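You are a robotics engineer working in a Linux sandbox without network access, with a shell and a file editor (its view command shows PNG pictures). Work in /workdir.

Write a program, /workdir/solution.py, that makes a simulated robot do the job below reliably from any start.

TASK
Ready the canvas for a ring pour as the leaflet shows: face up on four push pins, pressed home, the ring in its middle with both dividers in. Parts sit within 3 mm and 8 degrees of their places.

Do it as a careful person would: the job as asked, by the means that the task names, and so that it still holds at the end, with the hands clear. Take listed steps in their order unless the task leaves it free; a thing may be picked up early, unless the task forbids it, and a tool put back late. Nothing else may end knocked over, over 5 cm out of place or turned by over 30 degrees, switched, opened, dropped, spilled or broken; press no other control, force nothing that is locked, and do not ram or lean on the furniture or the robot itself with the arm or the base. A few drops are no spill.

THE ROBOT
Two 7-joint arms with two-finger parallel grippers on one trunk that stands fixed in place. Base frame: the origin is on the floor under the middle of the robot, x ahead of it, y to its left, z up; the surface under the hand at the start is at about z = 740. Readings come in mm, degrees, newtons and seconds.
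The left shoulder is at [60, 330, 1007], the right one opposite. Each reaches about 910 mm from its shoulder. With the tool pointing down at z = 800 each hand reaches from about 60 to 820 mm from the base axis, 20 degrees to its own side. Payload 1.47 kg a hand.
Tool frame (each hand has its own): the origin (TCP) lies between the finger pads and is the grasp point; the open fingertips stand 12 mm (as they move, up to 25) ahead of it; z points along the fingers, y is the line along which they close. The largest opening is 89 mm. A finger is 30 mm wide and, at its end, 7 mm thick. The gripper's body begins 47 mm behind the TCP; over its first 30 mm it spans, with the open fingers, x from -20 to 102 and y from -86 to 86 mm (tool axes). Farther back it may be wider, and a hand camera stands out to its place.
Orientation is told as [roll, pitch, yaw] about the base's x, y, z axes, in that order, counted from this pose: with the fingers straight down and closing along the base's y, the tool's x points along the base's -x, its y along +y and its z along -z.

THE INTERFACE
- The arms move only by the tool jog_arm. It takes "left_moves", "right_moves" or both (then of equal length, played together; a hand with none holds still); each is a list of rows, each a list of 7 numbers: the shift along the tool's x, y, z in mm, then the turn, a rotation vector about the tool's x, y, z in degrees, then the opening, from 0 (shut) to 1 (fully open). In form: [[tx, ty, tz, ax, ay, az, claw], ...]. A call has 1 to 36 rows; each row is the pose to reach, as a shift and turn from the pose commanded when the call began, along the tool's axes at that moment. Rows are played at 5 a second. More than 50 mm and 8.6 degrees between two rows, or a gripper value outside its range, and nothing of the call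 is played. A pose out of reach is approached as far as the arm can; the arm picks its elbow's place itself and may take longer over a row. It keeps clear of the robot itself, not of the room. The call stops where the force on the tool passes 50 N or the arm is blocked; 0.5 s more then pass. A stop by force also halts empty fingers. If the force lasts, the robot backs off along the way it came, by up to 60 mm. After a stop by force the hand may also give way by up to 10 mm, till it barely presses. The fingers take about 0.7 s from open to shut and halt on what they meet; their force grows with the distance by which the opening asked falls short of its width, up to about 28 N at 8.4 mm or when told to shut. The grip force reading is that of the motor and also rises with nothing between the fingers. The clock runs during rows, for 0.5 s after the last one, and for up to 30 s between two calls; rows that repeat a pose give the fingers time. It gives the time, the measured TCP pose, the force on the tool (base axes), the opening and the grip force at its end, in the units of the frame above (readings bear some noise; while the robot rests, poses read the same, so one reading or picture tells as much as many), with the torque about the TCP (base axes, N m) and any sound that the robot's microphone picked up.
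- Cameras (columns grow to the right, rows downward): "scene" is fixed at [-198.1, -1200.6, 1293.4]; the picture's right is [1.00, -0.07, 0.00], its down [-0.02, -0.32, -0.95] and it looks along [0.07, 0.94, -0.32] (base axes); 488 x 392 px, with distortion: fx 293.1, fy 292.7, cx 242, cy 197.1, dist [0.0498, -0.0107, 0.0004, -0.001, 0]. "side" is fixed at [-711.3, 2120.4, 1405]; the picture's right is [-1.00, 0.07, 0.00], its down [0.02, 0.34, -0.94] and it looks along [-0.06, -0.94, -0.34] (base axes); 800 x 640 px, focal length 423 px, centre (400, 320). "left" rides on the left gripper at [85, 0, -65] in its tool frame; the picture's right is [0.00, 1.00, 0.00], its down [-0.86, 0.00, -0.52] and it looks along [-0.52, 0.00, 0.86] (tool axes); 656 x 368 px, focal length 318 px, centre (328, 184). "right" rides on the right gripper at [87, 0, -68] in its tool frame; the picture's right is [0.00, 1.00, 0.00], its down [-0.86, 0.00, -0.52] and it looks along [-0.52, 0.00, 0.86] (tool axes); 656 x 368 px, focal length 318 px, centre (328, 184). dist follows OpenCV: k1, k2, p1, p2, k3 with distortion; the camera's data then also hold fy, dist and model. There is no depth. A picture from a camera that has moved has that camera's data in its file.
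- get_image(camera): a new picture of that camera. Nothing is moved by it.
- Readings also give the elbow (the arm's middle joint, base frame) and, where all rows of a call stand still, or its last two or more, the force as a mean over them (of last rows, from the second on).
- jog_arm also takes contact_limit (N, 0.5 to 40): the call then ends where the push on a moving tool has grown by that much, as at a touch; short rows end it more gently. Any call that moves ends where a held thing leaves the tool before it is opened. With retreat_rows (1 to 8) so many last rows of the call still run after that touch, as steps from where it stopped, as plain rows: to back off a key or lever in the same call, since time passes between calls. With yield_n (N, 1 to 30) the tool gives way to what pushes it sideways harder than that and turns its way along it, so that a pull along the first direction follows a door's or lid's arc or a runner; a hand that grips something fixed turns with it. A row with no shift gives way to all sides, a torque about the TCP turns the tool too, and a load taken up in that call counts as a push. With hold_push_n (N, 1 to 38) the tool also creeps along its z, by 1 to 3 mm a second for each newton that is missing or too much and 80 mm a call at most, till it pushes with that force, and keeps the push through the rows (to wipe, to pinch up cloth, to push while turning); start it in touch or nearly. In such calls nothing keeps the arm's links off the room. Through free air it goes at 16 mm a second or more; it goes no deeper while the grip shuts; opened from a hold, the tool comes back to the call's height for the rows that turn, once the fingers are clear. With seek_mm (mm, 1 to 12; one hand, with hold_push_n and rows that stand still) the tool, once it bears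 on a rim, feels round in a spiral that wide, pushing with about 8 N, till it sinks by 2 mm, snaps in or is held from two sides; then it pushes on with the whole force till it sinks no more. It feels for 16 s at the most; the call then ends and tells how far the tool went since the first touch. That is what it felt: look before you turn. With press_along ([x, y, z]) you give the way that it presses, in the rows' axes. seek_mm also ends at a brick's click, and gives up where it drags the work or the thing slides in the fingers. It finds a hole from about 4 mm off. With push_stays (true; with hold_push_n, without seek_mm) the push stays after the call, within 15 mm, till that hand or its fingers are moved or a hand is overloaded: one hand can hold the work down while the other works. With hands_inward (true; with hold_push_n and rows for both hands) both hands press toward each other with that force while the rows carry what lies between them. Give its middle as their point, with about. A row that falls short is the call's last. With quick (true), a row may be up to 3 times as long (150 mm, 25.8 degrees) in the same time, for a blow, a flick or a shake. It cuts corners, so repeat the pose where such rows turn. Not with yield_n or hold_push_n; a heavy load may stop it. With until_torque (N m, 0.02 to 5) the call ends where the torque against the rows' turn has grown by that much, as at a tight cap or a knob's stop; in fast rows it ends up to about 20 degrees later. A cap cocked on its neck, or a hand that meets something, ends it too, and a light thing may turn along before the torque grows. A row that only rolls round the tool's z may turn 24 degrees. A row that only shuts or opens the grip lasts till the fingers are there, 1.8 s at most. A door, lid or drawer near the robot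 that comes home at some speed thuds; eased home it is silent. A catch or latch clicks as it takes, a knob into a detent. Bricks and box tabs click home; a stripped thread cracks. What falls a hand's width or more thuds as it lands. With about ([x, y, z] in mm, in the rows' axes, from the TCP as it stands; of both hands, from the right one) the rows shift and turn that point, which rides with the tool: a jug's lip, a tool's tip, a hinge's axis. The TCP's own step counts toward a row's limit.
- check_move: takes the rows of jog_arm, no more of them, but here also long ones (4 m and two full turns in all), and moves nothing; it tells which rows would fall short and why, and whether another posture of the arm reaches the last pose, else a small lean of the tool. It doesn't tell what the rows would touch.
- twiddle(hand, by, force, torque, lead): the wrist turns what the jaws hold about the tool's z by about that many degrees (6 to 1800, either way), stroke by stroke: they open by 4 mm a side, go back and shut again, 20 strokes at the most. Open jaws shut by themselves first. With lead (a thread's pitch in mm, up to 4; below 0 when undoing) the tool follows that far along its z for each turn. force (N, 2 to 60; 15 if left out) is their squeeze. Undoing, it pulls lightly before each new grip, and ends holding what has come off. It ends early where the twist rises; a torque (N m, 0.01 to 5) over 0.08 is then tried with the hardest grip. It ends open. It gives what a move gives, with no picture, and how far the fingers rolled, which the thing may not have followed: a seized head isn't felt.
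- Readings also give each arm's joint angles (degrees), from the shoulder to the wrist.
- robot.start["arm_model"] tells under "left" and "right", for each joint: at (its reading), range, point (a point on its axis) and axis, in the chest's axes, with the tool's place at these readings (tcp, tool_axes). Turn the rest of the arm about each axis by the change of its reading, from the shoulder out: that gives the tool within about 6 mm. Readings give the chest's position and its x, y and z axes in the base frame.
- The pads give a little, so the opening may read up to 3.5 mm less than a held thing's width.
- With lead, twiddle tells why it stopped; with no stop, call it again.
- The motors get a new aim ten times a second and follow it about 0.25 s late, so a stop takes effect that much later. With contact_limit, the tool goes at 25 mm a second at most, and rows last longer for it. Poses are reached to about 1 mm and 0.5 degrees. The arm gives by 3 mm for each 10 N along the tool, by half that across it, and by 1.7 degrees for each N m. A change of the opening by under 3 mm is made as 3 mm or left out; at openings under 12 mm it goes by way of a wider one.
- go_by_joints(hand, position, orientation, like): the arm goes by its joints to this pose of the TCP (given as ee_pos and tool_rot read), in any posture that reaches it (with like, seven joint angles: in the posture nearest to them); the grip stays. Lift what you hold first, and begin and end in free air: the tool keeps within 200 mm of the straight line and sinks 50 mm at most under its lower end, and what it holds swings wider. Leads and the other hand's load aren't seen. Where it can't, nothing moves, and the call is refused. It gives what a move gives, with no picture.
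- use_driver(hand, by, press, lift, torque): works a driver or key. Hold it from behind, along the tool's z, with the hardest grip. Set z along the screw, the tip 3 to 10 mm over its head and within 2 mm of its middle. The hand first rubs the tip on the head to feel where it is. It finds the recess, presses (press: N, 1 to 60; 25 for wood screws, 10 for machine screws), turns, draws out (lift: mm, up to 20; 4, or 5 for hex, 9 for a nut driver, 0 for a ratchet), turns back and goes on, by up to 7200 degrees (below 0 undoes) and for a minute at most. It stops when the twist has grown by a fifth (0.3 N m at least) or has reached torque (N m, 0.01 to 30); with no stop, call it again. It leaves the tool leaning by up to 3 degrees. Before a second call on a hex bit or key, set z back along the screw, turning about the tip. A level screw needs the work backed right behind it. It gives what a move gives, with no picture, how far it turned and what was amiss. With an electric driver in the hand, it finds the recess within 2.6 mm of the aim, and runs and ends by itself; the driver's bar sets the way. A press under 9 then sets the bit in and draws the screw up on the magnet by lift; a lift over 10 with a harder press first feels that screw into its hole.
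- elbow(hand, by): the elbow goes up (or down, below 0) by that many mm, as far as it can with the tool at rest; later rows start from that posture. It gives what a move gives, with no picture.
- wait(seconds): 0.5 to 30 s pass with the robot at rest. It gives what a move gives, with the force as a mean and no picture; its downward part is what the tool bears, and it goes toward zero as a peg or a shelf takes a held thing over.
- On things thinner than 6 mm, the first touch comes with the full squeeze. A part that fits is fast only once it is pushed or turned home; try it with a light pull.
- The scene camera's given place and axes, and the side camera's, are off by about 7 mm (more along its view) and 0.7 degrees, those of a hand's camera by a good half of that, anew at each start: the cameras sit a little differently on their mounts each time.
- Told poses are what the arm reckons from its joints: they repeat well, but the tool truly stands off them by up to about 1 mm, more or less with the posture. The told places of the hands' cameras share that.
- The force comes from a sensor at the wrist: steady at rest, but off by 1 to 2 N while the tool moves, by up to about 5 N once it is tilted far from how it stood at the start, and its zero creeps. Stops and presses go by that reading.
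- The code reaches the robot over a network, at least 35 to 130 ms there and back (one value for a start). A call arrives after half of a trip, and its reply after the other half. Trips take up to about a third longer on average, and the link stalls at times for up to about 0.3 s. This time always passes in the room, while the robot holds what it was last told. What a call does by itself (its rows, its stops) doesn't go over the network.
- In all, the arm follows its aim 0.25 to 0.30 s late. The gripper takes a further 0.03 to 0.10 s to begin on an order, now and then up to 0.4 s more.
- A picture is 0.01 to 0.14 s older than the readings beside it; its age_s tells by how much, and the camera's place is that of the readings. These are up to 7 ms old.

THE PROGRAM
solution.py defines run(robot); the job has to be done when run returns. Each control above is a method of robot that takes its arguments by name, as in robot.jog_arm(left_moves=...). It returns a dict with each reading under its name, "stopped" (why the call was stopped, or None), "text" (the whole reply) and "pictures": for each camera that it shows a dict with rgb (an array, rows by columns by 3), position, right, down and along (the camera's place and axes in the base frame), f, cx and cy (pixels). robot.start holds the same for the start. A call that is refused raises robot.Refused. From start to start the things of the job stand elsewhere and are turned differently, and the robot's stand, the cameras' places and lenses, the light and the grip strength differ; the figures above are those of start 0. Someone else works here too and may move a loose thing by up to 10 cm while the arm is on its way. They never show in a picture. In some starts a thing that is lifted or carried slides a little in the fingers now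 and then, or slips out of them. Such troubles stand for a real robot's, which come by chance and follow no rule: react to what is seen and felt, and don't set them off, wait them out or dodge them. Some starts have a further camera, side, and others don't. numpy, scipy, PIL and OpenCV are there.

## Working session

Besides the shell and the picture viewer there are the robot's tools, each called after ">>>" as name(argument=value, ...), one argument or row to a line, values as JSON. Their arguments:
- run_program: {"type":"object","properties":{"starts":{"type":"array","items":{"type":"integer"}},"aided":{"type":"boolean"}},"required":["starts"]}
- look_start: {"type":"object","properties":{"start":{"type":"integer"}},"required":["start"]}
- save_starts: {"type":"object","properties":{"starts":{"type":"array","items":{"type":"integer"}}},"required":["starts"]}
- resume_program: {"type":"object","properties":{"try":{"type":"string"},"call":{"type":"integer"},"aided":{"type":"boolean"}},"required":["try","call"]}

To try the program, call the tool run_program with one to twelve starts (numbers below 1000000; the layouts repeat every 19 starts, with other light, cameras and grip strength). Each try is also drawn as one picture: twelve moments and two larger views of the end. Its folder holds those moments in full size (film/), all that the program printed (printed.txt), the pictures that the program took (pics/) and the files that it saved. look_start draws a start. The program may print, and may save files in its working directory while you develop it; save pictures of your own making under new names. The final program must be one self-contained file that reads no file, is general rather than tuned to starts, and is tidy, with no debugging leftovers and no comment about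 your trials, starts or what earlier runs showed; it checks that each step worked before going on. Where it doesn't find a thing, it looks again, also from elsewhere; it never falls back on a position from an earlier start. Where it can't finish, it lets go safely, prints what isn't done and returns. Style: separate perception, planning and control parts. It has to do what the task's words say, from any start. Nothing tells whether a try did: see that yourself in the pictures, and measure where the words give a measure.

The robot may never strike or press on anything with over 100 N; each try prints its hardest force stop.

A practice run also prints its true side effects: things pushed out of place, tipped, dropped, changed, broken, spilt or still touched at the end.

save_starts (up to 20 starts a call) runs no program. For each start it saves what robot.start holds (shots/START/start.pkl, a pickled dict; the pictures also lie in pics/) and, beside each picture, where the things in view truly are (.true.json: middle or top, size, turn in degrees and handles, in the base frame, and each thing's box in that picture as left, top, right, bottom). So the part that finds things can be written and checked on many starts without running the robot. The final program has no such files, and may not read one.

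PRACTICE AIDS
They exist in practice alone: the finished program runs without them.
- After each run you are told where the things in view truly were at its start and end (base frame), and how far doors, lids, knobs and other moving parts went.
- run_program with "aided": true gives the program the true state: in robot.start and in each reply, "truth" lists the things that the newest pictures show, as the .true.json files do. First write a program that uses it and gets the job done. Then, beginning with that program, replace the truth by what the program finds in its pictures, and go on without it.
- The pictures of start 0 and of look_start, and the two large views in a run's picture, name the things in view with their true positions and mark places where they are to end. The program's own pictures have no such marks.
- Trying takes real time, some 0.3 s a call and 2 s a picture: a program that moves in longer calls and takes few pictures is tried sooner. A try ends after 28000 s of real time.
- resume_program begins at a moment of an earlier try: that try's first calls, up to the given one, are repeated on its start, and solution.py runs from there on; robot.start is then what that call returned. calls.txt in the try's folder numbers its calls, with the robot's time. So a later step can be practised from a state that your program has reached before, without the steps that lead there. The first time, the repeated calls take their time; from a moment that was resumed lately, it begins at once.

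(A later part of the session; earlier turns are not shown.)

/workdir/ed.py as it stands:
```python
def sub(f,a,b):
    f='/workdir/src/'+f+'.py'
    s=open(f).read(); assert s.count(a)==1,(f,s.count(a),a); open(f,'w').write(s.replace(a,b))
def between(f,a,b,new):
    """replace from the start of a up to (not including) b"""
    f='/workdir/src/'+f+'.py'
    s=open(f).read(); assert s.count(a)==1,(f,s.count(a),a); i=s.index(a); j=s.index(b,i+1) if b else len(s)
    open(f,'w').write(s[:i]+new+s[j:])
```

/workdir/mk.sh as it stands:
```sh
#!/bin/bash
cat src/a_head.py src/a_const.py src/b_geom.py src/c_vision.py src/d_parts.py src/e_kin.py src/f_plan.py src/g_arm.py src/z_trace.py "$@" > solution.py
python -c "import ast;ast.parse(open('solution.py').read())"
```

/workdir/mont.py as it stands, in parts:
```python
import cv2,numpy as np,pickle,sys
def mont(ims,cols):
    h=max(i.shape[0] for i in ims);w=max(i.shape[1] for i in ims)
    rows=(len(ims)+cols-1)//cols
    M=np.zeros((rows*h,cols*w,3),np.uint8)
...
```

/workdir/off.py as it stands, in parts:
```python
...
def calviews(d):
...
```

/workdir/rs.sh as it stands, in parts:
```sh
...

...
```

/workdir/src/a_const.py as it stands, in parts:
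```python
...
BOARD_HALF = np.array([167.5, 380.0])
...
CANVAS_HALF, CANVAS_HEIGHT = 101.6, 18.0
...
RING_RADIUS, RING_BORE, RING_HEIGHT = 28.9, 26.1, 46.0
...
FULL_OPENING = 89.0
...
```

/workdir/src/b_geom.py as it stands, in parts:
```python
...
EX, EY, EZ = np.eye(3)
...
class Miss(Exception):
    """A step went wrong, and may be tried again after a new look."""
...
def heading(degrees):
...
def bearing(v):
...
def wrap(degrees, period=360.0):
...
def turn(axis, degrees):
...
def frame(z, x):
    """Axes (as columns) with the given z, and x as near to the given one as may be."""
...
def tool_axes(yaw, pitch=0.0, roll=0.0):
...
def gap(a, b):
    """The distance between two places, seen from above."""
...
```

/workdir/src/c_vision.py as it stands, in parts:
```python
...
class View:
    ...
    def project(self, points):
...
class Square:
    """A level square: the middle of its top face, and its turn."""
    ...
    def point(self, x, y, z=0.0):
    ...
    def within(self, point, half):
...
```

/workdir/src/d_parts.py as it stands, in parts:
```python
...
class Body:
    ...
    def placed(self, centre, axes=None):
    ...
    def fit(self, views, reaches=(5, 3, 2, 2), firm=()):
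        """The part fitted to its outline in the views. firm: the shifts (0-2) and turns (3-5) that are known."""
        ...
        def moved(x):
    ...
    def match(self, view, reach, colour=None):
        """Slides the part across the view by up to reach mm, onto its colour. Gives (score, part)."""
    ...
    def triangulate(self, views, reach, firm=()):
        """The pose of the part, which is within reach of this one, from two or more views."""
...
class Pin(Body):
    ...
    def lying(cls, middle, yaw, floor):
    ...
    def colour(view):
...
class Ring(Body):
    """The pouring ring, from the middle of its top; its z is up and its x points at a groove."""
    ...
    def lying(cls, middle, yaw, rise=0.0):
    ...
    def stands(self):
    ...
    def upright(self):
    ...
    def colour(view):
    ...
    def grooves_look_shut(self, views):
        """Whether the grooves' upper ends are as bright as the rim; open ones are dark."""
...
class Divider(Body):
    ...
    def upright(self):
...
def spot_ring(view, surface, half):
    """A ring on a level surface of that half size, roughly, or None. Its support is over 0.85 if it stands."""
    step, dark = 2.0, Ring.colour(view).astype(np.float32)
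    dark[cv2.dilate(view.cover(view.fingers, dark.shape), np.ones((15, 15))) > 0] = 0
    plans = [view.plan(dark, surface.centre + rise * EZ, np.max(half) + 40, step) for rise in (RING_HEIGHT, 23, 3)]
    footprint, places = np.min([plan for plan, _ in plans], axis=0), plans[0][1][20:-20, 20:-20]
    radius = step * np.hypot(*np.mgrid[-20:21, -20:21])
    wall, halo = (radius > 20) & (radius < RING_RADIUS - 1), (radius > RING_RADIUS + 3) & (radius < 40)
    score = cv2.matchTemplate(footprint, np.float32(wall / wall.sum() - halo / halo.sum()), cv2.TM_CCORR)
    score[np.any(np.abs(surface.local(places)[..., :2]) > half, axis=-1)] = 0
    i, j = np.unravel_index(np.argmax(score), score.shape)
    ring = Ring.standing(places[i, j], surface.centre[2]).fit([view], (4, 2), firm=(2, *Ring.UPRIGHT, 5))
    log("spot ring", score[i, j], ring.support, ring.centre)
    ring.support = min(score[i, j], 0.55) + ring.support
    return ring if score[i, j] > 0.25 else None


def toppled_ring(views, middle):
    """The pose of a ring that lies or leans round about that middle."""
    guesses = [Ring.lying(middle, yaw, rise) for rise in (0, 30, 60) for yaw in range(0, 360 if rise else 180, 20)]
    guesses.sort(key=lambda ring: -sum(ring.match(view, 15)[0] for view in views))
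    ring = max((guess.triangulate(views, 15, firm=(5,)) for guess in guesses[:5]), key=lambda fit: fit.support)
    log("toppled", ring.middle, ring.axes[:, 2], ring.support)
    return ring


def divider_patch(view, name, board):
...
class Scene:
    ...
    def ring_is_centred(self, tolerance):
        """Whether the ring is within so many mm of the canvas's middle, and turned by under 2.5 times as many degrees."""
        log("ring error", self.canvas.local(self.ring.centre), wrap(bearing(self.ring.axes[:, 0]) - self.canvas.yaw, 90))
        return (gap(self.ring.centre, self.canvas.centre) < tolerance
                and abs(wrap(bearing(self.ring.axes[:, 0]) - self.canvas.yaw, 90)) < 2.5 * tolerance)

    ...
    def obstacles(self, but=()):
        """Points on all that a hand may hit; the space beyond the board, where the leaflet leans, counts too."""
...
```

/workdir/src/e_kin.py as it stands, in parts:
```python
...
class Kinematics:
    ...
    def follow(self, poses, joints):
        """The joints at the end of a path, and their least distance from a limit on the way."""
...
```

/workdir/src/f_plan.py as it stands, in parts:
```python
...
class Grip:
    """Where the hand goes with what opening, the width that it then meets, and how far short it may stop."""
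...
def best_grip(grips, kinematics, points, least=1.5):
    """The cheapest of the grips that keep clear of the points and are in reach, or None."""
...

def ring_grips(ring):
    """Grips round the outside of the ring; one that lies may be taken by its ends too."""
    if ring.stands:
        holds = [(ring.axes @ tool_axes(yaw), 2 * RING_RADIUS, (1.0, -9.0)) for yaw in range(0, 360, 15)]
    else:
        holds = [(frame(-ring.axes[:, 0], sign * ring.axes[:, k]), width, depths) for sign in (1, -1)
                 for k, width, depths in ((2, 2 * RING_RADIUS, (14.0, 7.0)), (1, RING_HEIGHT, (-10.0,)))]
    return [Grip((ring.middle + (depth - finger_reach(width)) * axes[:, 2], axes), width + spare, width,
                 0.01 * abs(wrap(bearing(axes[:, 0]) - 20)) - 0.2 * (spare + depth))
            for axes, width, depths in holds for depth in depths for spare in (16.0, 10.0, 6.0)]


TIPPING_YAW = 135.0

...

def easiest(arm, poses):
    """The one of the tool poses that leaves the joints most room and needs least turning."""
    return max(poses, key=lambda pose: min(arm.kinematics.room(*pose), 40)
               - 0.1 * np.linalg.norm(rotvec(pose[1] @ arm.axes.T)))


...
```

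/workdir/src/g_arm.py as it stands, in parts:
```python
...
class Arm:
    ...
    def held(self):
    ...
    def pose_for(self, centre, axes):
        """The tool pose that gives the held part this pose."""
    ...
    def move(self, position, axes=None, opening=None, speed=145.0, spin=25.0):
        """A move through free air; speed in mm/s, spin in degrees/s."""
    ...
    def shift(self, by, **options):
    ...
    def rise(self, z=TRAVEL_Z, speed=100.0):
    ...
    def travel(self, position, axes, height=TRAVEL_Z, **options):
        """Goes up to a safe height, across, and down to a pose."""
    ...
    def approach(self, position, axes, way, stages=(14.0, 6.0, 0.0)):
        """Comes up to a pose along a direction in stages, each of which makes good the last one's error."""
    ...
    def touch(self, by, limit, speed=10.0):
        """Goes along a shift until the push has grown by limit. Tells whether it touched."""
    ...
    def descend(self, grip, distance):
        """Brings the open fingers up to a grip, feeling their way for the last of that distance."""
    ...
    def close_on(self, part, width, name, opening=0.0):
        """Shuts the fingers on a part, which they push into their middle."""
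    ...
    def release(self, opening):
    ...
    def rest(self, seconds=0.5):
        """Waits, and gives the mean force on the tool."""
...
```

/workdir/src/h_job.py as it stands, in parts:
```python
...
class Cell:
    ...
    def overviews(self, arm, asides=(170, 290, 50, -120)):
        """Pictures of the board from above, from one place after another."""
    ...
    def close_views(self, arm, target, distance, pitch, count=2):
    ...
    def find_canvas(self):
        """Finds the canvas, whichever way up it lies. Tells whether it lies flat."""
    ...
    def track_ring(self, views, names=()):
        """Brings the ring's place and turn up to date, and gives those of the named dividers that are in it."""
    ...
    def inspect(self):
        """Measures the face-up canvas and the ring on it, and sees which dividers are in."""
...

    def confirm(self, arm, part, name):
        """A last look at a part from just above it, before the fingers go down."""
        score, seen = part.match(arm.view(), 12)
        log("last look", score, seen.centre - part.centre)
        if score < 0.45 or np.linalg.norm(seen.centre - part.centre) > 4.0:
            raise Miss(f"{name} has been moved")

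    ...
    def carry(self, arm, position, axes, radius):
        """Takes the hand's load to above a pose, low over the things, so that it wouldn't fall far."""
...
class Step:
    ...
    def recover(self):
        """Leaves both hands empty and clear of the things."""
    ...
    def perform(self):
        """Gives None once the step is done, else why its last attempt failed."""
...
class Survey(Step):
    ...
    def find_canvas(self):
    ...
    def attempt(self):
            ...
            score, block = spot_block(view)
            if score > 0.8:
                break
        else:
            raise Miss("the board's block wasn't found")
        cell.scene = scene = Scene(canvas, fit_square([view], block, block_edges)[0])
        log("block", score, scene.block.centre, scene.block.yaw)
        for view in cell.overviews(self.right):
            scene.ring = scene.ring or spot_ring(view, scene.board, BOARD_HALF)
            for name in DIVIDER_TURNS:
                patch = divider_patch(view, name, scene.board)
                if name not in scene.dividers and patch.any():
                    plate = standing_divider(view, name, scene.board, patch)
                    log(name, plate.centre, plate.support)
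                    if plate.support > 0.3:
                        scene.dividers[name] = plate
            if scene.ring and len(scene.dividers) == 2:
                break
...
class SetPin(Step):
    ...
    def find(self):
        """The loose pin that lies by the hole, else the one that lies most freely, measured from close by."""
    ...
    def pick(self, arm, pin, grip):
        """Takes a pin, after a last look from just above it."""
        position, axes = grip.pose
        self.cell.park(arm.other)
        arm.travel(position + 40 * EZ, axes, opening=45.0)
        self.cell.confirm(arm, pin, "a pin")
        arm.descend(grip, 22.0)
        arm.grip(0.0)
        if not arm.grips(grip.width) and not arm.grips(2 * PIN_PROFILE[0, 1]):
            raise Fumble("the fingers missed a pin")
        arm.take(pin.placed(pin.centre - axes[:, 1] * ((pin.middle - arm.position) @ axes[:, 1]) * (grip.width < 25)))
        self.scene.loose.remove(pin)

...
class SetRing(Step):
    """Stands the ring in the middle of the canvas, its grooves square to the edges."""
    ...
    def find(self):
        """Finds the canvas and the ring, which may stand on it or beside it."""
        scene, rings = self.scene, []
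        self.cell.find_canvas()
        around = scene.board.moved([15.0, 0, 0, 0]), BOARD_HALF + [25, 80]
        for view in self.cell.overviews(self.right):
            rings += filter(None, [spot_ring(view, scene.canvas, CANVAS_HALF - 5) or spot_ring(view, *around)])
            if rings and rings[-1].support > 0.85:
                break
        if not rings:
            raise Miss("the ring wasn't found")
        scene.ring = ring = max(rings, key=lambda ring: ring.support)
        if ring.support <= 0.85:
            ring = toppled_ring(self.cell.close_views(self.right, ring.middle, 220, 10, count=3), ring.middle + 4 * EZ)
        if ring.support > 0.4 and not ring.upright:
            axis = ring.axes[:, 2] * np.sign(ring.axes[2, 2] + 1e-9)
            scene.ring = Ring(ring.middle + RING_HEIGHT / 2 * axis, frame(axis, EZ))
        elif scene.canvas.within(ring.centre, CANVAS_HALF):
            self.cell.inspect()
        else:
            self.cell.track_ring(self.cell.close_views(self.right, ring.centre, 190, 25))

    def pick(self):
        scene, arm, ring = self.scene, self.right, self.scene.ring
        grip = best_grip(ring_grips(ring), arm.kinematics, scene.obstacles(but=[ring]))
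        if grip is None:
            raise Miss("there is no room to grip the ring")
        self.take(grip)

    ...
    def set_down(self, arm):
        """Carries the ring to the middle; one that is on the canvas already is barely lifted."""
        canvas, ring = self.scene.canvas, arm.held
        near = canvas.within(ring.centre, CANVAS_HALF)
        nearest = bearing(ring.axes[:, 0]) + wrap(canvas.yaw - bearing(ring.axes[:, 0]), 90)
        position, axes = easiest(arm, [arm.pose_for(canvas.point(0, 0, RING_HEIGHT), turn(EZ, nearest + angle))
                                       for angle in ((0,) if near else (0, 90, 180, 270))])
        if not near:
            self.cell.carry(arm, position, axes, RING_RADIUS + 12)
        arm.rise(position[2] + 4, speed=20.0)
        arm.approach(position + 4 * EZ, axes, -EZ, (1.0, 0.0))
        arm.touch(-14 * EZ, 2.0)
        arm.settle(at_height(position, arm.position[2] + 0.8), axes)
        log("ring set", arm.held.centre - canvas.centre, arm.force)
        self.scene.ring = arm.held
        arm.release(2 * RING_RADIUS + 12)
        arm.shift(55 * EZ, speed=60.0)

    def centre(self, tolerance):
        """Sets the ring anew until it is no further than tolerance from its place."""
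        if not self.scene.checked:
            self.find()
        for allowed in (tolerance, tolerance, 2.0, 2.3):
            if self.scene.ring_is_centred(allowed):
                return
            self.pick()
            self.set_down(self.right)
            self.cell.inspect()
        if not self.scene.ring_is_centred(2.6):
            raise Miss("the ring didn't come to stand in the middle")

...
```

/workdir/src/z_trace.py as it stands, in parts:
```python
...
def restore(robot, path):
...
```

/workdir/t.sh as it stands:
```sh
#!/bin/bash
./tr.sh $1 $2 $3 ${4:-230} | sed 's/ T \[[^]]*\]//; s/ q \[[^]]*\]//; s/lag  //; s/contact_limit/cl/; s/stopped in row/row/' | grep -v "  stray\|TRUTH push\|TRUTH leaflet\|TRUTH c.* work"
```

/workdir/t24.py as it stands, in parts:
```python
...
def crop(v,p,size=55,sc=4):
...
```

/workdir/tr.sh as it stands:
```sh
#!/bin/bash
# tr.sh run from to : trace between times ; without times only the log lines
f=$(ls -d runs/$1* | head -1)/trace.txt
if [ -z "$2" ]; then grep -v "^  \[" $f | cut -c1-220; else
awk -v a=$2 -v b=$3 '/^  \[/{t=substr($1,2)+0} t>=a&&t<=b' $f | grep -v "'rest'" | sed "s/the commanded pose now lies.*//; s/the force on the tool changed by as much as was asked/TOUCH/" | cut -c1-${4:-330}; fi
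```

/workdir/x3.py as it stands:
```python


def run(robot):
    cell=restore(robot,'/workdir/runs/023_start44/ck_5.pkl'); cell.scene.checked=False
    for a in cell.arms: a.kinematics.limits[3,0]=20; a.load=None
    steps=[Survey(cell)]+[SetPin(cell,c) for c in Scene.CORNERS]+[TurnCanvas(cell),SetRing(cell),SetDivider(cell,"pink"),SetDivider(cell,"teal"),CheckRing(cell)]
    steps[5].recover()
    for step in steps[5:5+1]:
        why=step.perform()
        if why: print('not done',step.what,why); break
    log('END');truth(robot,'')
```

```bash
cd /workdir && python - <<'E'
from ed import *
sub('d_parts','''    log("toppled", ring.middle, ring.axes[:, 2], ring.support)
    return ring
''','''    log("toppled", ring.middle, ring.axes[:, 2], ring.support)
    axis = ring.axes[:, 2] * np.sign(ring.axes[2, 2] + 1e-9)
    return ring.placed(ring.middle + RING_HEIGHT / 2 * axis, frame(axis, EZ))
''')
between('f_plan','''TIPPING_YAW = 135.0''','''def easiest''','''def ring_places(ring, canvas):
    """The ring as it may be set down in the canvas's middle: square to its edges or, if it lies, ready for tipping."""
    if not ring.stands:
        return [Ring.lying(canvas.point(0, 0, RING_RADIUS), TIPPING_WAY + angle) for angle in (0, 180)]
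    nearest = bearing(ring.axes[:, 0]) + wrap(canvas.yaw - bearing(ring.axes[:, 0]), 90)
    angles = (0,) if canvas.within(ring.centre, CANVAS_HALF) else (0, 90, 180, 270)
    return [Ring.standing(canvas.centre, canvas.centre[2], nearest + angle) for angle in angles]


def tipping_poses(middle):
    """The tool's poses from gripping a ring with that middle to holding it just above its place, a quarter turned."""
    stations = [(0.0, -30.0), (6.0, -30.0), (14.0, -30.0)] + [(20.0, pitch) for pitch in np.linspace(-30, 60, 19)]
    turns = [(rise, tool_axes(TIPPING_WAY + 180, pitch)) for rise, pitch in stations]
    return [(middle + rise * EZ - 10 * axes[:, 2], axes) for rise, axes in turns]


''')
sub('f_plan','''def ring_grips(ring):''','''TIPPING_WAY = -45.0    # the bearing of the side of a toppled ring that comes uppermost as it is tipped


def ring_grips(ring):''')
between('h_job','''        if ring.support > 0.4 and not ring.upright:''','''    def pick(self):
        scene, arm, ring = self.scene, self.right, self.scene.ring''','''        if ring.support > 0.4 and not ring.upright:
            scene.ring = ring
        elif scene.canvas.within(scene.ring.centre, CANVAS_HALF):
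            self.cell.inspect()
        else:
            self.cell.track_ring(self.cell.close_views(self.right, scene.ring.centre, 190, 25))

''')
between('h_job','''    def pick(self):
        scene, arm, ring = self.scene, self.right, self.scene.ring''','''        arm.rise(position[2] + 4, speed=20.0)
        arm.approach(position + 4 * EZ''','''    def pick(self, grip=None):
        scene, arm, ring = self.scene, self.right, self.scene.ring
        grip = grip or best_grip(ring_grips(ring), arm.kinematics, scene.obstacles(but=[ring]))
        if grip is None:
            raise Miss("there is no room to grip the ring")
        position, axes = grip.pose
        arm.travel(position - 62 * axes[:, 2], axes, height=950, opening=FULL_OPENING)
        self.cell.confirm(arm, ring, "the ring")
        arm.descend(grip, 36.0 if ring.stands else 48.0)
        arm.close_on(ring, grip.width, "the ring")
        scene.ring = None

    def set_down(self, arm):
        """Carries the ring to the middle; one that is on the canvas already is barely lifted."""
        canvas = self.scene.canvas
        position, axes = easiest(arm, [arm.pose_for(place.centre, place.axes) for place in ring_places(arm.held, canvas)])
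        if not canvas.within(arm.held.middle, CANVAS_HALF):
            self.cell.carry(arm, position, axes, RING_RADIUS + 12)
''')
sub('h_job','''        arm.release(2 * RING_RADIUS + 12)
        arm.shift(55 * EZ, speed=60.0)
''','''        arm.release(arm.width + 13)
        arm.shift(-55 * axes[:, 2], speed=60.0)

    def tip(self):
        """Turns the ring a quarter over on the canvas, always the same way round."""
        scene, arm, middle = self.scene, self.right, self.scene.ring.middle
        standing = Ring.standing(middle, scene.canvas.centre[2], TIPPING_WAY)
        scene.ring = standing if scene.ring.stands else Ring.lying(middle, TIPPING_WAY)
        first, *rest = tipping_poses(middle)
        self.pick(Grip(first, 2 * RING_RADIUS + 16, 2 * RING_RADIUS))
        arm.follow(rest)
        arm.touch(-32 * EZ, 2.0)
        arm.release(arm.width + 13)
        arm.shift(-60 * arm.axes[:, 2], speed=60.0)

    def stand_up(self):
        """Brings a ring that lies, leans or stands upside down onto the canvas, and tips it until it is upright."""
        for _ in range(6):
            ring = self.scene.ring
            if ring.upright:
                return
            ready = ring.axes[2, 2] > 0.99 or abs(ring.axes[:, 2] @ heading(TIPPING_WAY)) > 0.97
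            if ready and gap(ring.middle, self.scene.canvas.centre) < 30:
                self.tip()
            else:
                self.pick()
                self.set_down(self.right)
            self.find()
        raise Miss("the ring doesn't stand upright")
''')
sub('h_job','''        for allowed in (tolerance, tolerance, 2.0, 2.3):
''','''        for allowed in (tolerance, tolerance, 2.0, 2.3):
            self.stand_up()
''')
sub('d_parts','''        return (gap(self.ring.centre, self.canvas.centre) < tolerance
''','''        return (self.ring.upright and gap(self.ring.centre, self.canvas.centre) < tolerance
''')
sub('h_job','''            scene.ring = scene.ring or spot_ring(view, scene.board, BOARD_HALF)
''','''            scene.ring = scene.ring or spot_ring(view, scene.board, BOARD_HALF)
''')
E
cat > t28.py <<'E'
from off import *
log=print
import off; off.log=print
d='runs/036_start59'
V,sq=calviews(d); ks=sorted(V)[-6:]
board=Square([452,40,746],0); canvas=Square([462,32,786],0)
for k in ks[:3]:
    spot_ring(V[k],canvas,96); r=spot_ring(V[k],board.moved([15.,0,0,0]),BOARD_HALF+[25,80])
t=time.time()
r=toppled_ring([V[k] for k in ks[3:]],np.array([403,-124,773.])); print(time.time()-t)
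print([r.match(V[k],12)[0] for k in ks])
V,sq=calviews('runs/034_start56')
for k in (605,608): print(Ring.standing([463.5,109.4,0],786).fit([V[k]],firm=(2,3,4)).support)
r=Ring.standing([465,108,0],786).triangulate([V[605],V[608]],8,firm=(2,3,4)); print(r.centre,r.support,r.placed(r.centre,turn(EZ,0.5)).grooves_look_shut([V[605],V[608]]))
r=toppled_ring([V[k] for k in (537,540)],np.array([608,-89,773.]))
E
python t28.py; grep -c . runs/036_start59/calls.txt; tail -3 runs/036_start59/calls.txt
```

```text
spot ring 0.29353002 0.2737434593832675 [365.38  51.68 831.98]
spot ring 0.3992409 0.10720076632626356 [278.67 102.39 792.  ]
spot ring 0.12632474 0.2832807381896576 [365.18 -67.3  831.98]
spot ring 0.41768628 0.13603029653835622 [279.61 -17.81 792.01]
spot ring 0.030907162 0.12711856092976748 [403.64 -64.15 832.  ]
spot ring 0.4253748 0.24187986146326346 [ 400.62 -129.54  792.03]
toppled [ 399.68 -127.65  774.57] [0.01 1.   0.01] 0.6818877163776372
2.002842664718628
[0.6582392454147339, 0.6900493502616882, 0.714837908744812, 0.5686063170433044, 0.514141321182251, 0.49956679344177246]
0.9785666746774495
0.8346062859374412
shut 0.020129452
[463.46 109.42 830.47] 0.8198342844639366 True
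toppled [608.53 -85.55 767.41] [ 0.13 -0.58  0.8 ] 0.31549580162273105
467
465 743.0 s wait
466 743.0 s get_image
467 744.1 s wait
```

```bash
cd /workdir && python - <<'E'
from ed import *
sub('h_job','''        around = scene.board.moved([15.0, 0, 0, 0]), BOARD_HALF + [25, 80]''','''        around = scene.board.moved([30.0, 0, 0, 0]), BOARD_HALF + [15, 80]''')
E
./rs.sh 036_start59 6 6
```

```text
(no output)
```

>>> resume_program(
  try="036_start59",
  call=467,
  aided=true,
)

```text
start 59: the program ran to its end; ended at 1020 s after 188 calls; force stops 0; side effects: none; picture: runs/037_start59/film.png
truly, at the start (base frame, mm): primed canvas middle [472.0, 40.0, 755.0], turned -90.0 degrees; pouring ring middle [364.0, -225.0, 769.0], turned 98.0 degrees; pink divider middle [513.0, -150.0, 776.0], turned 0.0 degrees; teal divider middle [513.0, -220.0, 776.0], turned 0.0 degrees; push pin middle [535.0, 197.0, 755.0], turned 20.0 degrees; push pin middle [433.0, 385.0, 755.0], turned 95.0 degrees; push pin middle [294.0, 116.0, 755.0], turned 167.0 degrees; push pin middle [340.0, 59.0, 755.0], turned -112.0 degrees; canvas work board middle [450.0, 40.0, 751.0], turned -90.0 degrees; leaflet middle [757.0, 36.0, 873.0], turned -81.0 degrees
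truly, at the end (base frame, mm): primed canvas middle [462.0, 32.0, 777.0], turned -90.0 degrees; pouring ring middle [462.0, 32.0, 809.0], turned 180.0 degrees; pink divider middle [513.0, -150.0, 776.0], turned 0.0 degrees; teal divider middle [513.0, -220.0, 776.0], turned 0.0 degrees; push pin middle [375.0, -54.0, 762.0], turned -119.0 degrees; push pin middle [376.0, 119.0, 762.0], turned 89.0 degrees; canvas work board middle [450.0, 40.0, 751.0], turned -90.0 degrees; leaflet middle [757.0, 36.0, 873.0], turned -81.0 degrees
truly, parts that move: teal mailer left inner wall turns from 90 (shut) to 0 (open) degrees: 0 at the start, 0 to 0 on the way, 0 at the end; teal mailer left wall top turns from 90 (shut) to 0 (open) degrees: 0 at the start, 0 to 0 on the way, 0 at the end
```

```bash
cd /workdir && ./t.sh 037_start59 0 2000 170 | grep -v "TRUTH [cwgt]\|TRUTH pink\|^block\|^canvas" | grep -v "^  \[.* n[0-9]*  at" | head -120
```

```text
  [765.3] r n0 {'unwind': array([ 26., -31.,   8., 138., -17.,  48.,  42.])} at [432.3, -128.6, 1075.1] [-0.2, 31.0, -180.0] F [0.5, -0.8, 0.4] w 88.8 
spot ring 0.035840407 0.0 [543.51 -61.78 832.05]
spot ring 0.34119046 0.2206394584795856 [ 399.58 -125.61  791.99]
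spot ring 0.038442187 0.11615264354396042 [542.98 -57.77 832.05]
spot ring 0.45004737 0.19666674208577442 [ 400.33 -134.27  792.01]
spot ring 0.02752841 0.0 [547.51  10.22 832.05]
spot ring 0.50159585 0.234450275723972 [ 398.77 -128.41  792.03]
  [775.6] r n0 {'unwind': array([ 64.,  14.,  -2.,  89., -30.,  64.,  72.])} at [432.7, 161.5, 1075.0] [0.0, 31.1, 179.9] F [0.6, -0.8, 0.6] w 88.8 0
spot ring 0.07541074 0.11083738614891939 [411.02 -58.56 832.04]
spot ring 0.5965612 0.2663175809641905 [ 397.68 -133.33  792.01]
toppled [ 399.62 -127.62  774.28] [0.01 1.   0.  ] 0.6981306710246437
last look 0.7996177077293396 [ 0.54  0.44 -0.28]
  [810.6] r n17 {'cl': 4.0} at [398.8, -127.0, 782.7] [-0.1, 0.3, -90.4] F [0.0, -0.9, 0.4] w 73.9 0.1 l
carry 1 794.05 48.758018374127346
  [820.3] r n7 {'cl': 2.0} at [461.7, 33.7, 823.3] [-0.3, 0.6, -45.0] F [0.3, -0.4, 0.9] w 57.3 27.8 s
ring set [-15.81  16.84  29.37] [ 0.2 -0.5 -0.3]
  [841.3] r n0 {'unwind': array([ 26., -31.,   8., 138., -17.,  48.,  42.])} at [432.4, -128.9, 1075.6] [0.3, 31.0, -179.6] F [0.2, -0.5, 0.4] w 88.8
spot ring 0.52185553 0.20745829850454028 [464.55  35.65 832.02]
spot ring 0.5509641 0.3235523243434793 [459.94  37.66 832.  ]
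face [461.93  32.24 786.05] -0.7108918920276759 0.9027777777777778
ring [458.25  35.6  832.17] 0.27 0.5
MISS the ring is no longer where it was seen
   TRUTH primed canvas [462.0, 32.0, 777.0] -90.0 180 [768.0, 786.0]
   TRUTH pouring ring [461.0, 32.0, 815.0] -135.0 90 [781.0, 850.0]
spot ring 0.52622205 0.16500425823599266 [464.05  35.04 832.04]
spot ring 0.5488564 0.31780069166644725 [459.86  38.11 831.98]
face [462.05  32.25 786.05] -0.7182006559347152 0.9166666666666666
ring [458.41  35.48 832.23] 0.28 -9.5
MISS the ring is no longer where it was seen
   TRUTH primed canvas [462.0, 32.0, 777.0] -90.0 180 [768.0, 786.0]
   TRUTH pouring ring [461.0, 32.0, 815.0] -135.0 90 [781.0, 850.0]
  [898.4] r n0 {'unwind': array([ 48.,  -6.,   5., 114., -29.,  56.,  67.])} at [431.5, 41.1, 1075.5] [0.0, 31.2, -179.9] F [0.5, -0.9, 0.7] w 88.8 0
spot ring 0.5143075 0.16868910258325004 [463.82  35.48 832.04]
spot ring 0.53428614 0.29215159366972604 [460.41  37.97 832.  ]
spot ring 0.56037533 0.1926196817619986 [459.59  32.32 832.04]
spot ring 0.47486058 0.2667654702067555 [455.69  29.75 832.04]
toppled [460.72  31.92 814.87] [-0.71  0.71  0.  ] 0.752566169259146
last look 0.5845969319343567 [ 1.23 -1.28 -3.3 ]
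  [949.5] r n16 {'cl': 4.0} at [463.5, 28.8, 824.2] [-0.4, -30.1, 135.4] F [0.2, -0.8, -0.2] w 73.9 0.1 la
  [959.9] r n16 {'cl': 2.0} at [454.2, 38.2, 813.9] [0.0, 59.9, 134.8] F [0.5, -0.6, 0.6] w 56.0 28.0 lag
  [972.9] r n0 {'unwind': array([ 26., -31.,   8., 138., -17.,  48.,  42.])} at [432.2, -129.3, 1075.0] [-0.3, 31.0, -180.0] F [0.2, -0.9, 0.0] w 88.
spot ring 0.71403265 0.7351421639856415 [462.14  31.84 831.72]
face [462.2   32.21 786.05] -0.7466612409340043 0.9166666666666666
ring [461.1   31.41 831.46] 0.83 -31.5
shown pink 0.0 [0. 0.] -90.74666124093402 0.0 [0. 0. 0.]
shown teal 0.0 [0. 0.] -0.7466612409340038 0.0 [0. 0. 0.]
shut 0.72635615
ring error [-1.09 -0.82 46.  ] -30.753338759066004
last look 0.9485758543014526 [ 0.35  0.66 -0.28]
  [994.5] r n12 {'cl': 4.0} at [460.4, 30.5, 829.8] [0.0, 0.0, -166.3] F [0.3, -1.0, 0.3] w 73.9 0.0 lag
  [1001.5] r n7 {'cl': 2.0} at [460.9, 31.9, 830.7] [0.4, 0.2, -135.5] F [0.3, -0.9, 0.4] w 56.0 27.4 lag 
ring set [ 0.38  0.   46.91] [ 0.1 -1.1 -0.2]
face [462.04  32.41 786.05] -0.7540204227923216 0.9166666666666666
ring [461.75  32.35 830.9 ] 0.83 -1.0
shown pink 0.0 [0. 0.] -90.75402042279232 0.0 [0. 0. 0.]
shown teal 0.0 [0. 0.] -0.754020422792321 0.0 [0. 0. 0.]
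shut 0.88942254
ring error [-0.29 -0.07 46.  ] -0.24597957720767738
END
   TRUTH primed canvas [462.0, 32.0, 777.0] -90.0 180 [768.0, 787.0]
   TRUTH pouring ring [462.0, 32.0, 809.0] 180.0 0 [786.0, 832.0]
```

```bash
cd /workdir && grep -h "^spot ring" runs/034_*/trace.txt runs/02[23]_*/trace.txt | awk '$3>0.2{printf "%.1f %.1f\n",$3,$4}' | sort | uniq -c | awk '{printf "%s:(%s,%s) ",$1,$2,$3}'; python - <<'E'
from ed import *
between('d_parts','''    ring.support = min(score[i, j], 0.55)''','''def toppled_ring''','''    return float(score[i, j]), ring


''')
sub('d_parts','''    """A ring on a level surface of that half size, roughly, or None. Its support is over 0.85 if it stands."""''','''    """The ring on a level surface of that half size, roughly, and as if it stood. Gives (score, ring)."""''')
sub('h_job','''            scene.ring = scene.ring or spot_ring(view, scene.board, BOARD_HALF)
''','''            score, ring = spot_ring(view, scene.board, BOARD_HALF)
            if score > 0.3 and ring.support > 0.4:
                scene.ring = ring
''')
between('h_job','''        scene, rings = self.scene, []''','''        if ring.support > 0.4 and not ring.upright:''','''        scene, matches = self.scene, []
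        self.cell.find_canvas()
        surfaces = (scene.canvas, CANVAS_HALF - 5), (scene.board.moved([30.0, 0, 0, 0]), BOARD_HALF + [15, 80])
        for view in self.cell.overviews(self.right):
            matches += [match for match in (spot_ring(view, *surface) for surface in surfaces) if match[0] > 0.25][:1]
            if matches and matches[-1][1].support > 0.45:
                break
        if not matches:
            raise Miss("the ring wasn't found")
        scene.ring = ring = max(matches, key=lambda match: match[0] + match[1].support)[1]
        if ring.support <= 0.45:
            ring = toppled_ring(self.cell.close_views(self.right, ring.middle, 220, 10, count=3), ring.middle + 4 * EZ)
''')
sub('h_job','''    def confirm(self, arm, part, name):''','''    def confirm(self, arm, part, name, tolerance):''')
sub('h_job','''np.linalg.norm(seen.centre - part.centre) > 4.0:''','''np.linalg.norm(seen.centre - part.centre) > tolerance:''')
sub('h_job','''self.cell.confirm(arm, pin, "a pin")''','''self.cell.confirm(arm, pin, "a pin", 4.0)''')
sub('h_job','''self.cell.confirm(arm, ring, "the ring")''','''self.cell.confirm(arm, ring, "the ring", 6.0)''')
E
grep -h "^last look" runs/034_*/trace.txt runs/02[23]_*/trace.txt | awk '{printf "%.1f\n",$3}' | sort | uniq -c | tr '\n' ' '
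```

```text
1:(0.3,0.2) 2:(0.3,0.7) 1:(0.4,0.2) 6:(0.4,0.5) 2:(0.4,0.7) 2:(0.5,0.3) 2:(0.5,0.5) 3:(0.5,0.6) 4:(0.5,0.7) 2:(0.5,0.8) 8:(0.5,0.9) 1:(0.5,1.0) 2:(0.6,0.4) 10:(0.6,0.5) 6:(0.6,0.6) 16:(0.6,0.7) 7:(0.6,0.8) 16:(0.6,0.9) 2:(0.6,1.0) 2:(0.7,0.5) 9:(0.7,0.6) 5:(0.7,0.7) 3:(0.7,0.8) 9:(0.7,0.9) 1:(0.8,0.6)       8 0.0       4 0.5      13 0.6       1 0.7       5 0.8     273 0.9       6 1.0 
```

```bash
cd /workdir && cat > e13.py <<'E'


def run(robot):
    cell=restore(robot,'/workdir/runs/034_start59/ck_6.pkl'); cell.scene.checked=False
    st=SetRing(cell); arm=cell.right; sc=cell.scene
    def tr():
        arm.rest(1.0)
        return [(t['name'][:4],t['centre'],t['yaw'],t['tilt']) for t in robot.get_image(camera='scene')['truth'] if 'pouring ring' in t['name'] or 'divider' in t['name']]
    st.find()
    for x,y,h in ((-60,-116,8),(41,-108,8),(-60,-126,8),(30,-122,8),(41,-175,28),(41,-225,28)):
        st.pick()
        p=sc.canvas.point(x,y,RING_HEIGHT+h)
        pos,axes=arm.pose_for(p,arm.held.axes)
        arm.rise(pos[2]+1,speed=50.); arm.move(pos,axes,speed=70.); arm.release(66.); arm.rest(2.0)
        print('drop',x,y,tr()); log('DROP',x,y)
        t0=arm.reply['time_s']
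        st.recover(); why=st.perform()
        print('  ',why,round(arm.reply['time_s']-t0),tr())
        if why: break
E
./mk.sh src/h_job.py e13.py
```

```text
(no output)
```

>>> resume_program(
  try="034_start59",
  call=418,
  aided=true,
)

```text
start 59: the program ran to its end; ended at 2391 s after 1100 calls; force stops 0; side effects: none; picture: runs/038_start59/film.png
truly, at the start (base frame, mm): primed canvas middle [472.0, 40.0, 755.0], turned -90.0 degrees; pouring ring middle [364.0, -225.0, 769.0], turned 98.0 degrees; pink divider middle [513.0, -150.0, 776.0], turned 0.0 degrees; teal divider middle [513.0, -220.0, 776.0], turned 0.0 degrees; push pin middle [535.0, 197.0, 755.0], turned 20.0 degrees; push pin middle [433.0, 385.0, 755.0], turned 95.0 degrees; push pin middle [294.0, 116.0, 755.0], turned 167.0 degrees; push pin middle [340.0, 59.0, 755.0], turned -112.0 degrees; canvas work board middle [450.0, 40.0, 751.0], turned -90.0 degrees; leaflet middle [757.0, 36.0, 873.0], turned -81.0 degrees
truly, at the end (base frame, mm): primed canvas middle [462.0, 32.0, 777.0], turned -90.0 degrees; pouring ring middle [482.0, -107.0, 781.0], turned -179.0 degrees; pink divider middle [513.0, -150.0, 776.0], turned 0.0 degrees; teal divider middle [513.0, -220.0, 776.0], turned 0.0 degrees; push pin middle [375.0, -54.0, 762.0], turned -119.0 degrees; push pin middle [376.0, 119.0, 762.0], turned 89.0 degrees; canvas work board middle [450.0, 40.0, 751.0], turned -90.0 degrees; leaflet middle [757.0, 36.0, 873.0], turned -81.0 degrees
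truly, parts that move: teal mailer left inner wall turns from 90 (shut) to 0 (open) degrees: 0 at the start, 0 to 0 on the way, 0 at the end; teal mailer left wall top turns from 90 (shut) to 0 (open) degrees: 0 at the start, 0 to 0 on the way, 0 at the end
drop -60 -116 [('pour', [399.0, -85.0, 807.0], 97.0, 11), ('pink', [513.0, -150.0, 776.0], 0.0, 0), ('teal', [513.0, -220.0, 776.0], 0.0, 0)]
   None 198 [('pour', [462.0, 32.0, 809.0], 180.0, 0), ('pink', [513.0, -150.0, 776.0], 0.0, 0), ('teal', [513.0, -220.0, 776.0], 0.0, 0)]
drop 41 -108 [('pour', [502.0, -79.0, 809.0], 179.0, 6), ('pink', [513.0, -150.0, 776.0], 0.0, 0), ('teal', [513.0, -220.0, 776.0], 0.0, 0)]
   None 601 [('pour', [462.0, 32.0, 809.0], 179.0, 0), ('pink', [513.0, -150.0, 776.0], 0.0, 0), ('teal', [513.0, -220.0, 776.0], 0.0, 0)]
drop -60 -126 [('pour', [400.0, -93.0, 805.0], 179.0, 12), ('pink', [513.0, -150.0, 776.0], 0.0, 0), ('teal', [513.0, -220.0, 776.0], 0.0, 0)]
   None 205 [('pour', [462.0, 33.0, 809.0], 180.0, 0), ('pink', [513.0, -150.0, 776.0], 0.0, 0), ('teal', [513.0, -220.0, 776.0], 0.0, 0)]
drop 30 -122 [('pour', [490.0, -91.0, 806.0], -179.0, 11), ('pink', [513.0, -150.0, 776.0], 0.0, 0), ('teal', [513.0, -220.0, 776.0], 0.0, 0)]
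   the ring is no longer where it was seen 600 [('pour', [482.0, -107.0, 781.0], -179.0, 66), ('pink', [513.0, -150.0, 776.0], 0.0, 0), ('teal', [513.0, -220.0, 776.0], 0.0, 0)]
```

```bash
cd /workdir && ./t.sh 038_start59 0 3000 150 | grep -v "TRUTH [cwgt]\|TRUTH p[ir]\|^block\|^canvas\|^shown\|^face\|^  \[\|^ring error\|spot ring 0.[01]" | sed -n '/DROP 41/,$p' | cut -c1-100 | head -130
```

```text
DROP 41 -108
spot ring 0.35707963 0.2115450266089512 [ 501.14 -123.04  792.03]
spot ring 0.37338907 0.19026617425567388 [ 503.42 -104.98  792.04]
spot ring 0.4461547 0.20423545085747383 [ 501.72 -103.09  792.  ]
spot ring 0.56321347 0.2271478570740971 [ 496.95 -117.06  792.03]
toppled [ 501.4  -108.93  772.38] [0.03 1.   0.05] 0.24596418157467112
ring [ 503.98 -115.77  781.64] 0.09 43.0
MISS the ring is no longer where it was seen
   TRUTH pouring ring [502.0, -110.0, 775.0] -180.0 90 [745.0, 805.0]
spot ring 0.3554287 0.25135533249440845 [ 502.19 -123.18  792.  ]
spot ring 0.38042545 0.18450665376685063 [ 503.33 -105.17  792.03]
spot ring 0.45347786 0.20419305523665615 [ 497.28 -103.42  792.  ]
spot ring 0.5841564 0.24175870140812633 [ 499.45 -117.89  792.04]
toppled [ 501.52 -109.16  774.41] [0.02 1.   0.04] 0.3949222488387352
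ring [ 500.23 -119.07  792.05] 0.11 -34.5
MISS the ring is no longer where it was seen
   TRUTH pouring ring [502.0, -110.0, 775.0] -180.0 90 [745.0, 805.0]
spot ring 0.34189016 0.21317131348895993 [ 501.8  -123.11  792.01]
spot ring 0.38067168 0.19362094507531333 [ 499.25 -104.97  792.03]
spot ring 0.44861937 0.2026016267361097 [ 497.17 -103.45  792.  ]
spot ring 0.554312 0.22721703204894786 [ 496.71 -114.97  792.04]
toppled [ 496.01 -117.46  768.55] [ 1.   -0.   -0.08] 0.25099941092565764
ring [ 503.64 -116.64  781.62] 0.09 -44.0
MISS the ring is no longer where it was seen
   TRUTH pouring ring [502.0, -110.0, 775.0] -180.0 90 [745.0, 805.0]
spot ring 0.33492577 0.26461126625984405 [ 502.07 -122.65  791.99]
spot ring 0.38019267 0.17680509629411584 [ 498.99 -105.13  792.04]
spot ring 0.44553828 0.20813863540989672 [ 497.65 -103.72  792.  ]
spot ring 0.58115685 0.21420176992468695 [ 496.89 -116.56  792.02]
toppled [ 495.53 -118.29  766.34] [ 1.    0.   -0.09] 0.23241697349663107
ring [ 503.84 -123.74  781.72] 0.16 39.5
MISS the ring is no longer where it was seen
   TRUTH pouring ring [502.0, -110.0, 775.0] -180.0 90 [745.0, 805.0]
spot ring 0.35569286 0.2538629856987041 [ 501.46 -123.61  792.02]
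spot ring 0.3782612 0.17688639517929775 [ 502.41 -105.05  792.06]
spot ring 0.46169716 0.192103073441302 [ 497.66 -103.35  792.  ]
spot ring 0.58570564 0.2096741712054794 [ 495.87 -113.21  792.05]
toppled [ 506.2  -108.06  771.33] [ 0.99 -0.    0.1 ] 0.18856670721539717
ring [ 503.28 -120.29  783.58] 0.11 30.5
MISS the ring is no longer where it was seen
   TRUTH pouring ring [502.0, -110.0, 775.0] -180.0 90 [745.0, 805.0]
spot ring 0.3475688 0.24324169621492844 [ 502.04 -123.53  792.01]
spot ring 0.3850895 0.18441100870530944 [ 503.31 -104.82  792.04]
spot ring 0.44619092 0.20571119902569202 [ 497.12 -103.7   792.  ]
spot ring 0.5682564 0.22607539166059787 [ 499.73 -117.36  792.04]
toppled [ 501.28 -122.49  775.54] [-0.01 -0.99  0.13] 0.24172420367289188
ring [ 501.5  -119.81  792.08] 0.13 31.0
MISS the ring is no longer where it was seen
   TRUTH pouring ring [502.0, -110.0, 775.0] -180.0 90 [745.0, 805.0]
spot ring 0.35842884 0.2949538025868502 [ 501.55 -123.32  792.02]
spot ring 0.39275277 0.188186591924013 [ 499.49 -104.34  792.01]
spot ring 0.45304775 0.2412964428292886 [ 497.95 -103.59  792.  ]
spot ring 0.5703857 0.22619222815774107 [ 499.56 -117.79  792.03]
toppled [ 501.37 -109.38  774.12] [0.01 1.   0.02] 0.4095071975688043
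last look 0.844429612159729 [ 0.58  1.81 -1.09]
carry 1 814.0115005181442 69.28152587103989
ring set [-16.15  15.95  29.71] [ 0.7 -1.  -0.3]
spot ring 0.5007223 0.169158940485904 [464.46  40.55 832.04]
spot ring 0.5599494 0.12556294232001008 [467.13  58.51 792.  ]
spot ring 0.5424908 0.29903333561990764 [466.08  43.53 831.94]
spot ring 0.56670904 0.1153047674546917 [466.3   73.45 792.  ]
spot ring 0.5441296 0.21628155103671118 [466.82  35.41 832.02]
spot ring 0.4958967 0.1744660979070568 [469.64  44.62 792.  ]
spot ring 0.49211308 0.142068935995879 [464.28  35.55 832.03]
spot ring 0.56854844 0.19342483738308178 [465.31  20.3  792.01]
toppled [465.69  37.76 813.69] [-0.7   0.71  0.  ] 0.7820331885327336
last look 0.592815637588501 [ 1.08 -1.11 -2.82]
spot ring 0.7261859 0.7372577827645556 [467.14  37.4  831.73]
spot ring 0.69272625 0.2854554018534437 [469.37  59.58 792.05]
ring [465.91  37.33 831.36] 0.85 29.0
shut 0.7349926
last look 0.9486240744590759 [ 0.48  0.11 -0.28]
ring set [ 0.16  0.2  46.4 ] [ 1.3 -1.2  0. ]
ring [462.14  32.75 831.08] 0.84 -1.0
shut 0.90716803
last look 0.948024570941925 [ 0.48  0.11 -0.28]
DROP -60 -126
spot ring 0.3689366 0.22492031855138428 [ 398.78 -133.93  791.97]
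spot ring 0.5189042 0.25284238656523184 [ 399.54 -131.77  792.02]
spot ring 0.45441282 0.21631821564974033 [ 397.78 -125.8   792.  ]
spot ring 0.58208215 0.2572795435400546 [ 397.01 -140.04  792.01]
toppled [ 398.87 -134.49  774.6 ] [0.02 1.   0.  ] 0.7135520833757963
last look 0.8013300895690918 [ 0.01  0.45 -0.28]
carry 1 794.05 48.40683162334892
ring set [-16.38  16.27  30.  ] [ 1.  -1.3  0.4]
spot ring 0.5016155 0.15340104813626912 [466.74  38.89 832.03]
spot ring 0.554337 0.13418536085589639 [465.68  56.62 792.  ]
spot ring 0.5550761 0.2969764096830499 [463.68  41.68 831.97]
spot ring 0.57567835 0.12598060404614148 [467.69  67.94 792.  ]
spot ring 0.5644685 0.2012680730072923 [462.39  36.45 832.03]
spot ring 0.5091953 0.19304124628247 [464.77  45.77 792.  ]
spot ring 0.49588457 0.25987197635924 [459.08  33.76 832.06]
spot ring 0.566933 0.19078511765474834 [463.55  16.92 792.  ]
toppled [463.99  35.56 814.86] [-0.71  0.71  0.  ] 0.7349622188160077
last look 0.5918840169906616 [ 1.63 -0.91 -3.27]
spot ring 0.6892266 0.7253780523397796 [464.64  35.83 831.72]
spot ring 0.6699075 0.23799737708050966 [463.56  58.88 792.05]
ring [463.6   35.59 830.9 ] 0.86 33.5
shut 0.57988155
last look 0.9508161544799805 [ 0.46  0.15 -0.28]
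ring set [-0.1   0.34 47.1 ] [ 0.9 -1.7  0.7]
ring [461.76  32.84 831.  ] 0.79 -1.0
shut 1.0568895
last look 0.9498223066329956 [ 0.95  0.23 -0.56]
DROP 30 -122
spot ring 0.35330254 0.2479453523343248 [ 478.98 -112.75  792.02]
spot ring 0.43319115 0.22093670296936038 [ 481.03 -105.75  791.99]
spot ring 0.38062018 0.19458781823610868 [ 482.81 -105.53  792.  ]
spot ring 0.45304602 0.19514052862337203 [ 476.35 -107.94  792.  ]
toppled [ 482.35 -104.98  780.75] [-0.05 -0.77  0.64] 0.26693385023972943
ring [ 480.05 -106.16  792.  ] 0.1 15.5
MISS the ring is no longer where it was seen
   TRUTH pouring ring [482.0, -107.0, 781.0] -179.0 66 [739.0, 823.0]
spot ring 0.34378618 0.23239619993593416 [ 483.5  -113.53  792.01]
spot ring 0.41126227 0.20130237347980637 [ 481.66 -102.95  792.02]
spot ring 0.38380426 0.19389517185219826 [ 478.31 -105.2   792.  ]
spot ring 0.44681653 0.15586773490359077 [ 480.67 -108.41  792.01]
toppled [ 482.1  -105.01  778.85] [-0.04 -0.74  0.67] 0.235452187366787
ring [ 481.43 -100.68  791.98] 0.11 31.5
MISS the ring is no longer where it was seen
   TRUTH pouring ring [482.0, -107.0, 781.0] -179.0 66 [739.0, 823.0]
spot ring 0.35285556 0.24043071331496005 [ 478.45 -112.86  792.  ]
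spot ring 0.43546927 0.1653681603752992 [ 482.83 -108.42  792.04]
spot ring 0.38674885 0.1841348801658958 [ 483.07 -105.76  792.  ]
spot ring 0.44004244 0.20175670276983654 [ 476.65 -107.51  792.  ]
toppled [ 482.   -105.92  781.56] [-0.1  -0.81  0.58] 0.3033199652158747
ring [ 487.39 -106.65  767.85] 0.15 9.0
MISS the ring is no longer where it was seen
   TRUTH pouring ring [482.0, -107.0, 781.0] -179.0 66 [739.0, 823.0]
spot ring 0.34535885 0.2667700238053966 [ 478.77 -112.97  792.02]
```

```bash
cd /workdir && cat > t29.py <<'E'
from t24 import *
d='runs/038_start59'
V,sq=calviews(d); ks=sorted(V)
def near(k,p): return np.linalg.norm(V[k].project(np.array(p))-V[k].centre)<25 and np.linalg.norm(V[k].position-p)<310
A=[k for k in ks if near(k,[500,-113,773])]; B=[k for k in ks[-12:] if near(k,[480,-107,773])]
print(A,B)
ims=[]
for kk,p in ((A[:3],[502,-110,775]),(B[:3],[482,-107,781])):
    p=np.array(p,float)
    ims+=[crop(V[k],p,75,2) for k in kk]
    ims+=[cv2.resize(cv2.cvtColor(np.uint8(255*cv2.getRectSubPix(np.float32(Ring.colour(V[k])),(150,150),tuple(map(float,V[k].project(p))))),8),None,fx=2,fy=2) for k in kk]
cv2.imwrite('v/a.png',mont(ims,3))
E
python t29.py
```

```text
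[668, 671, 675, 680, 683, 711, 714, 718, 723, 726, 753, 756, 760, 765, 768, 797, 800, 804, 809, 812, 840, 843, 847, 851, 855, 882, 885, 889, 893, 896, 924, 927, 931, 936, 1349, 1390, 1393, 1397, 1475, 1482, 1516, 1523, 1559] [1527, 1530, 1559, 1562, 1566, 1570, 1573]
```

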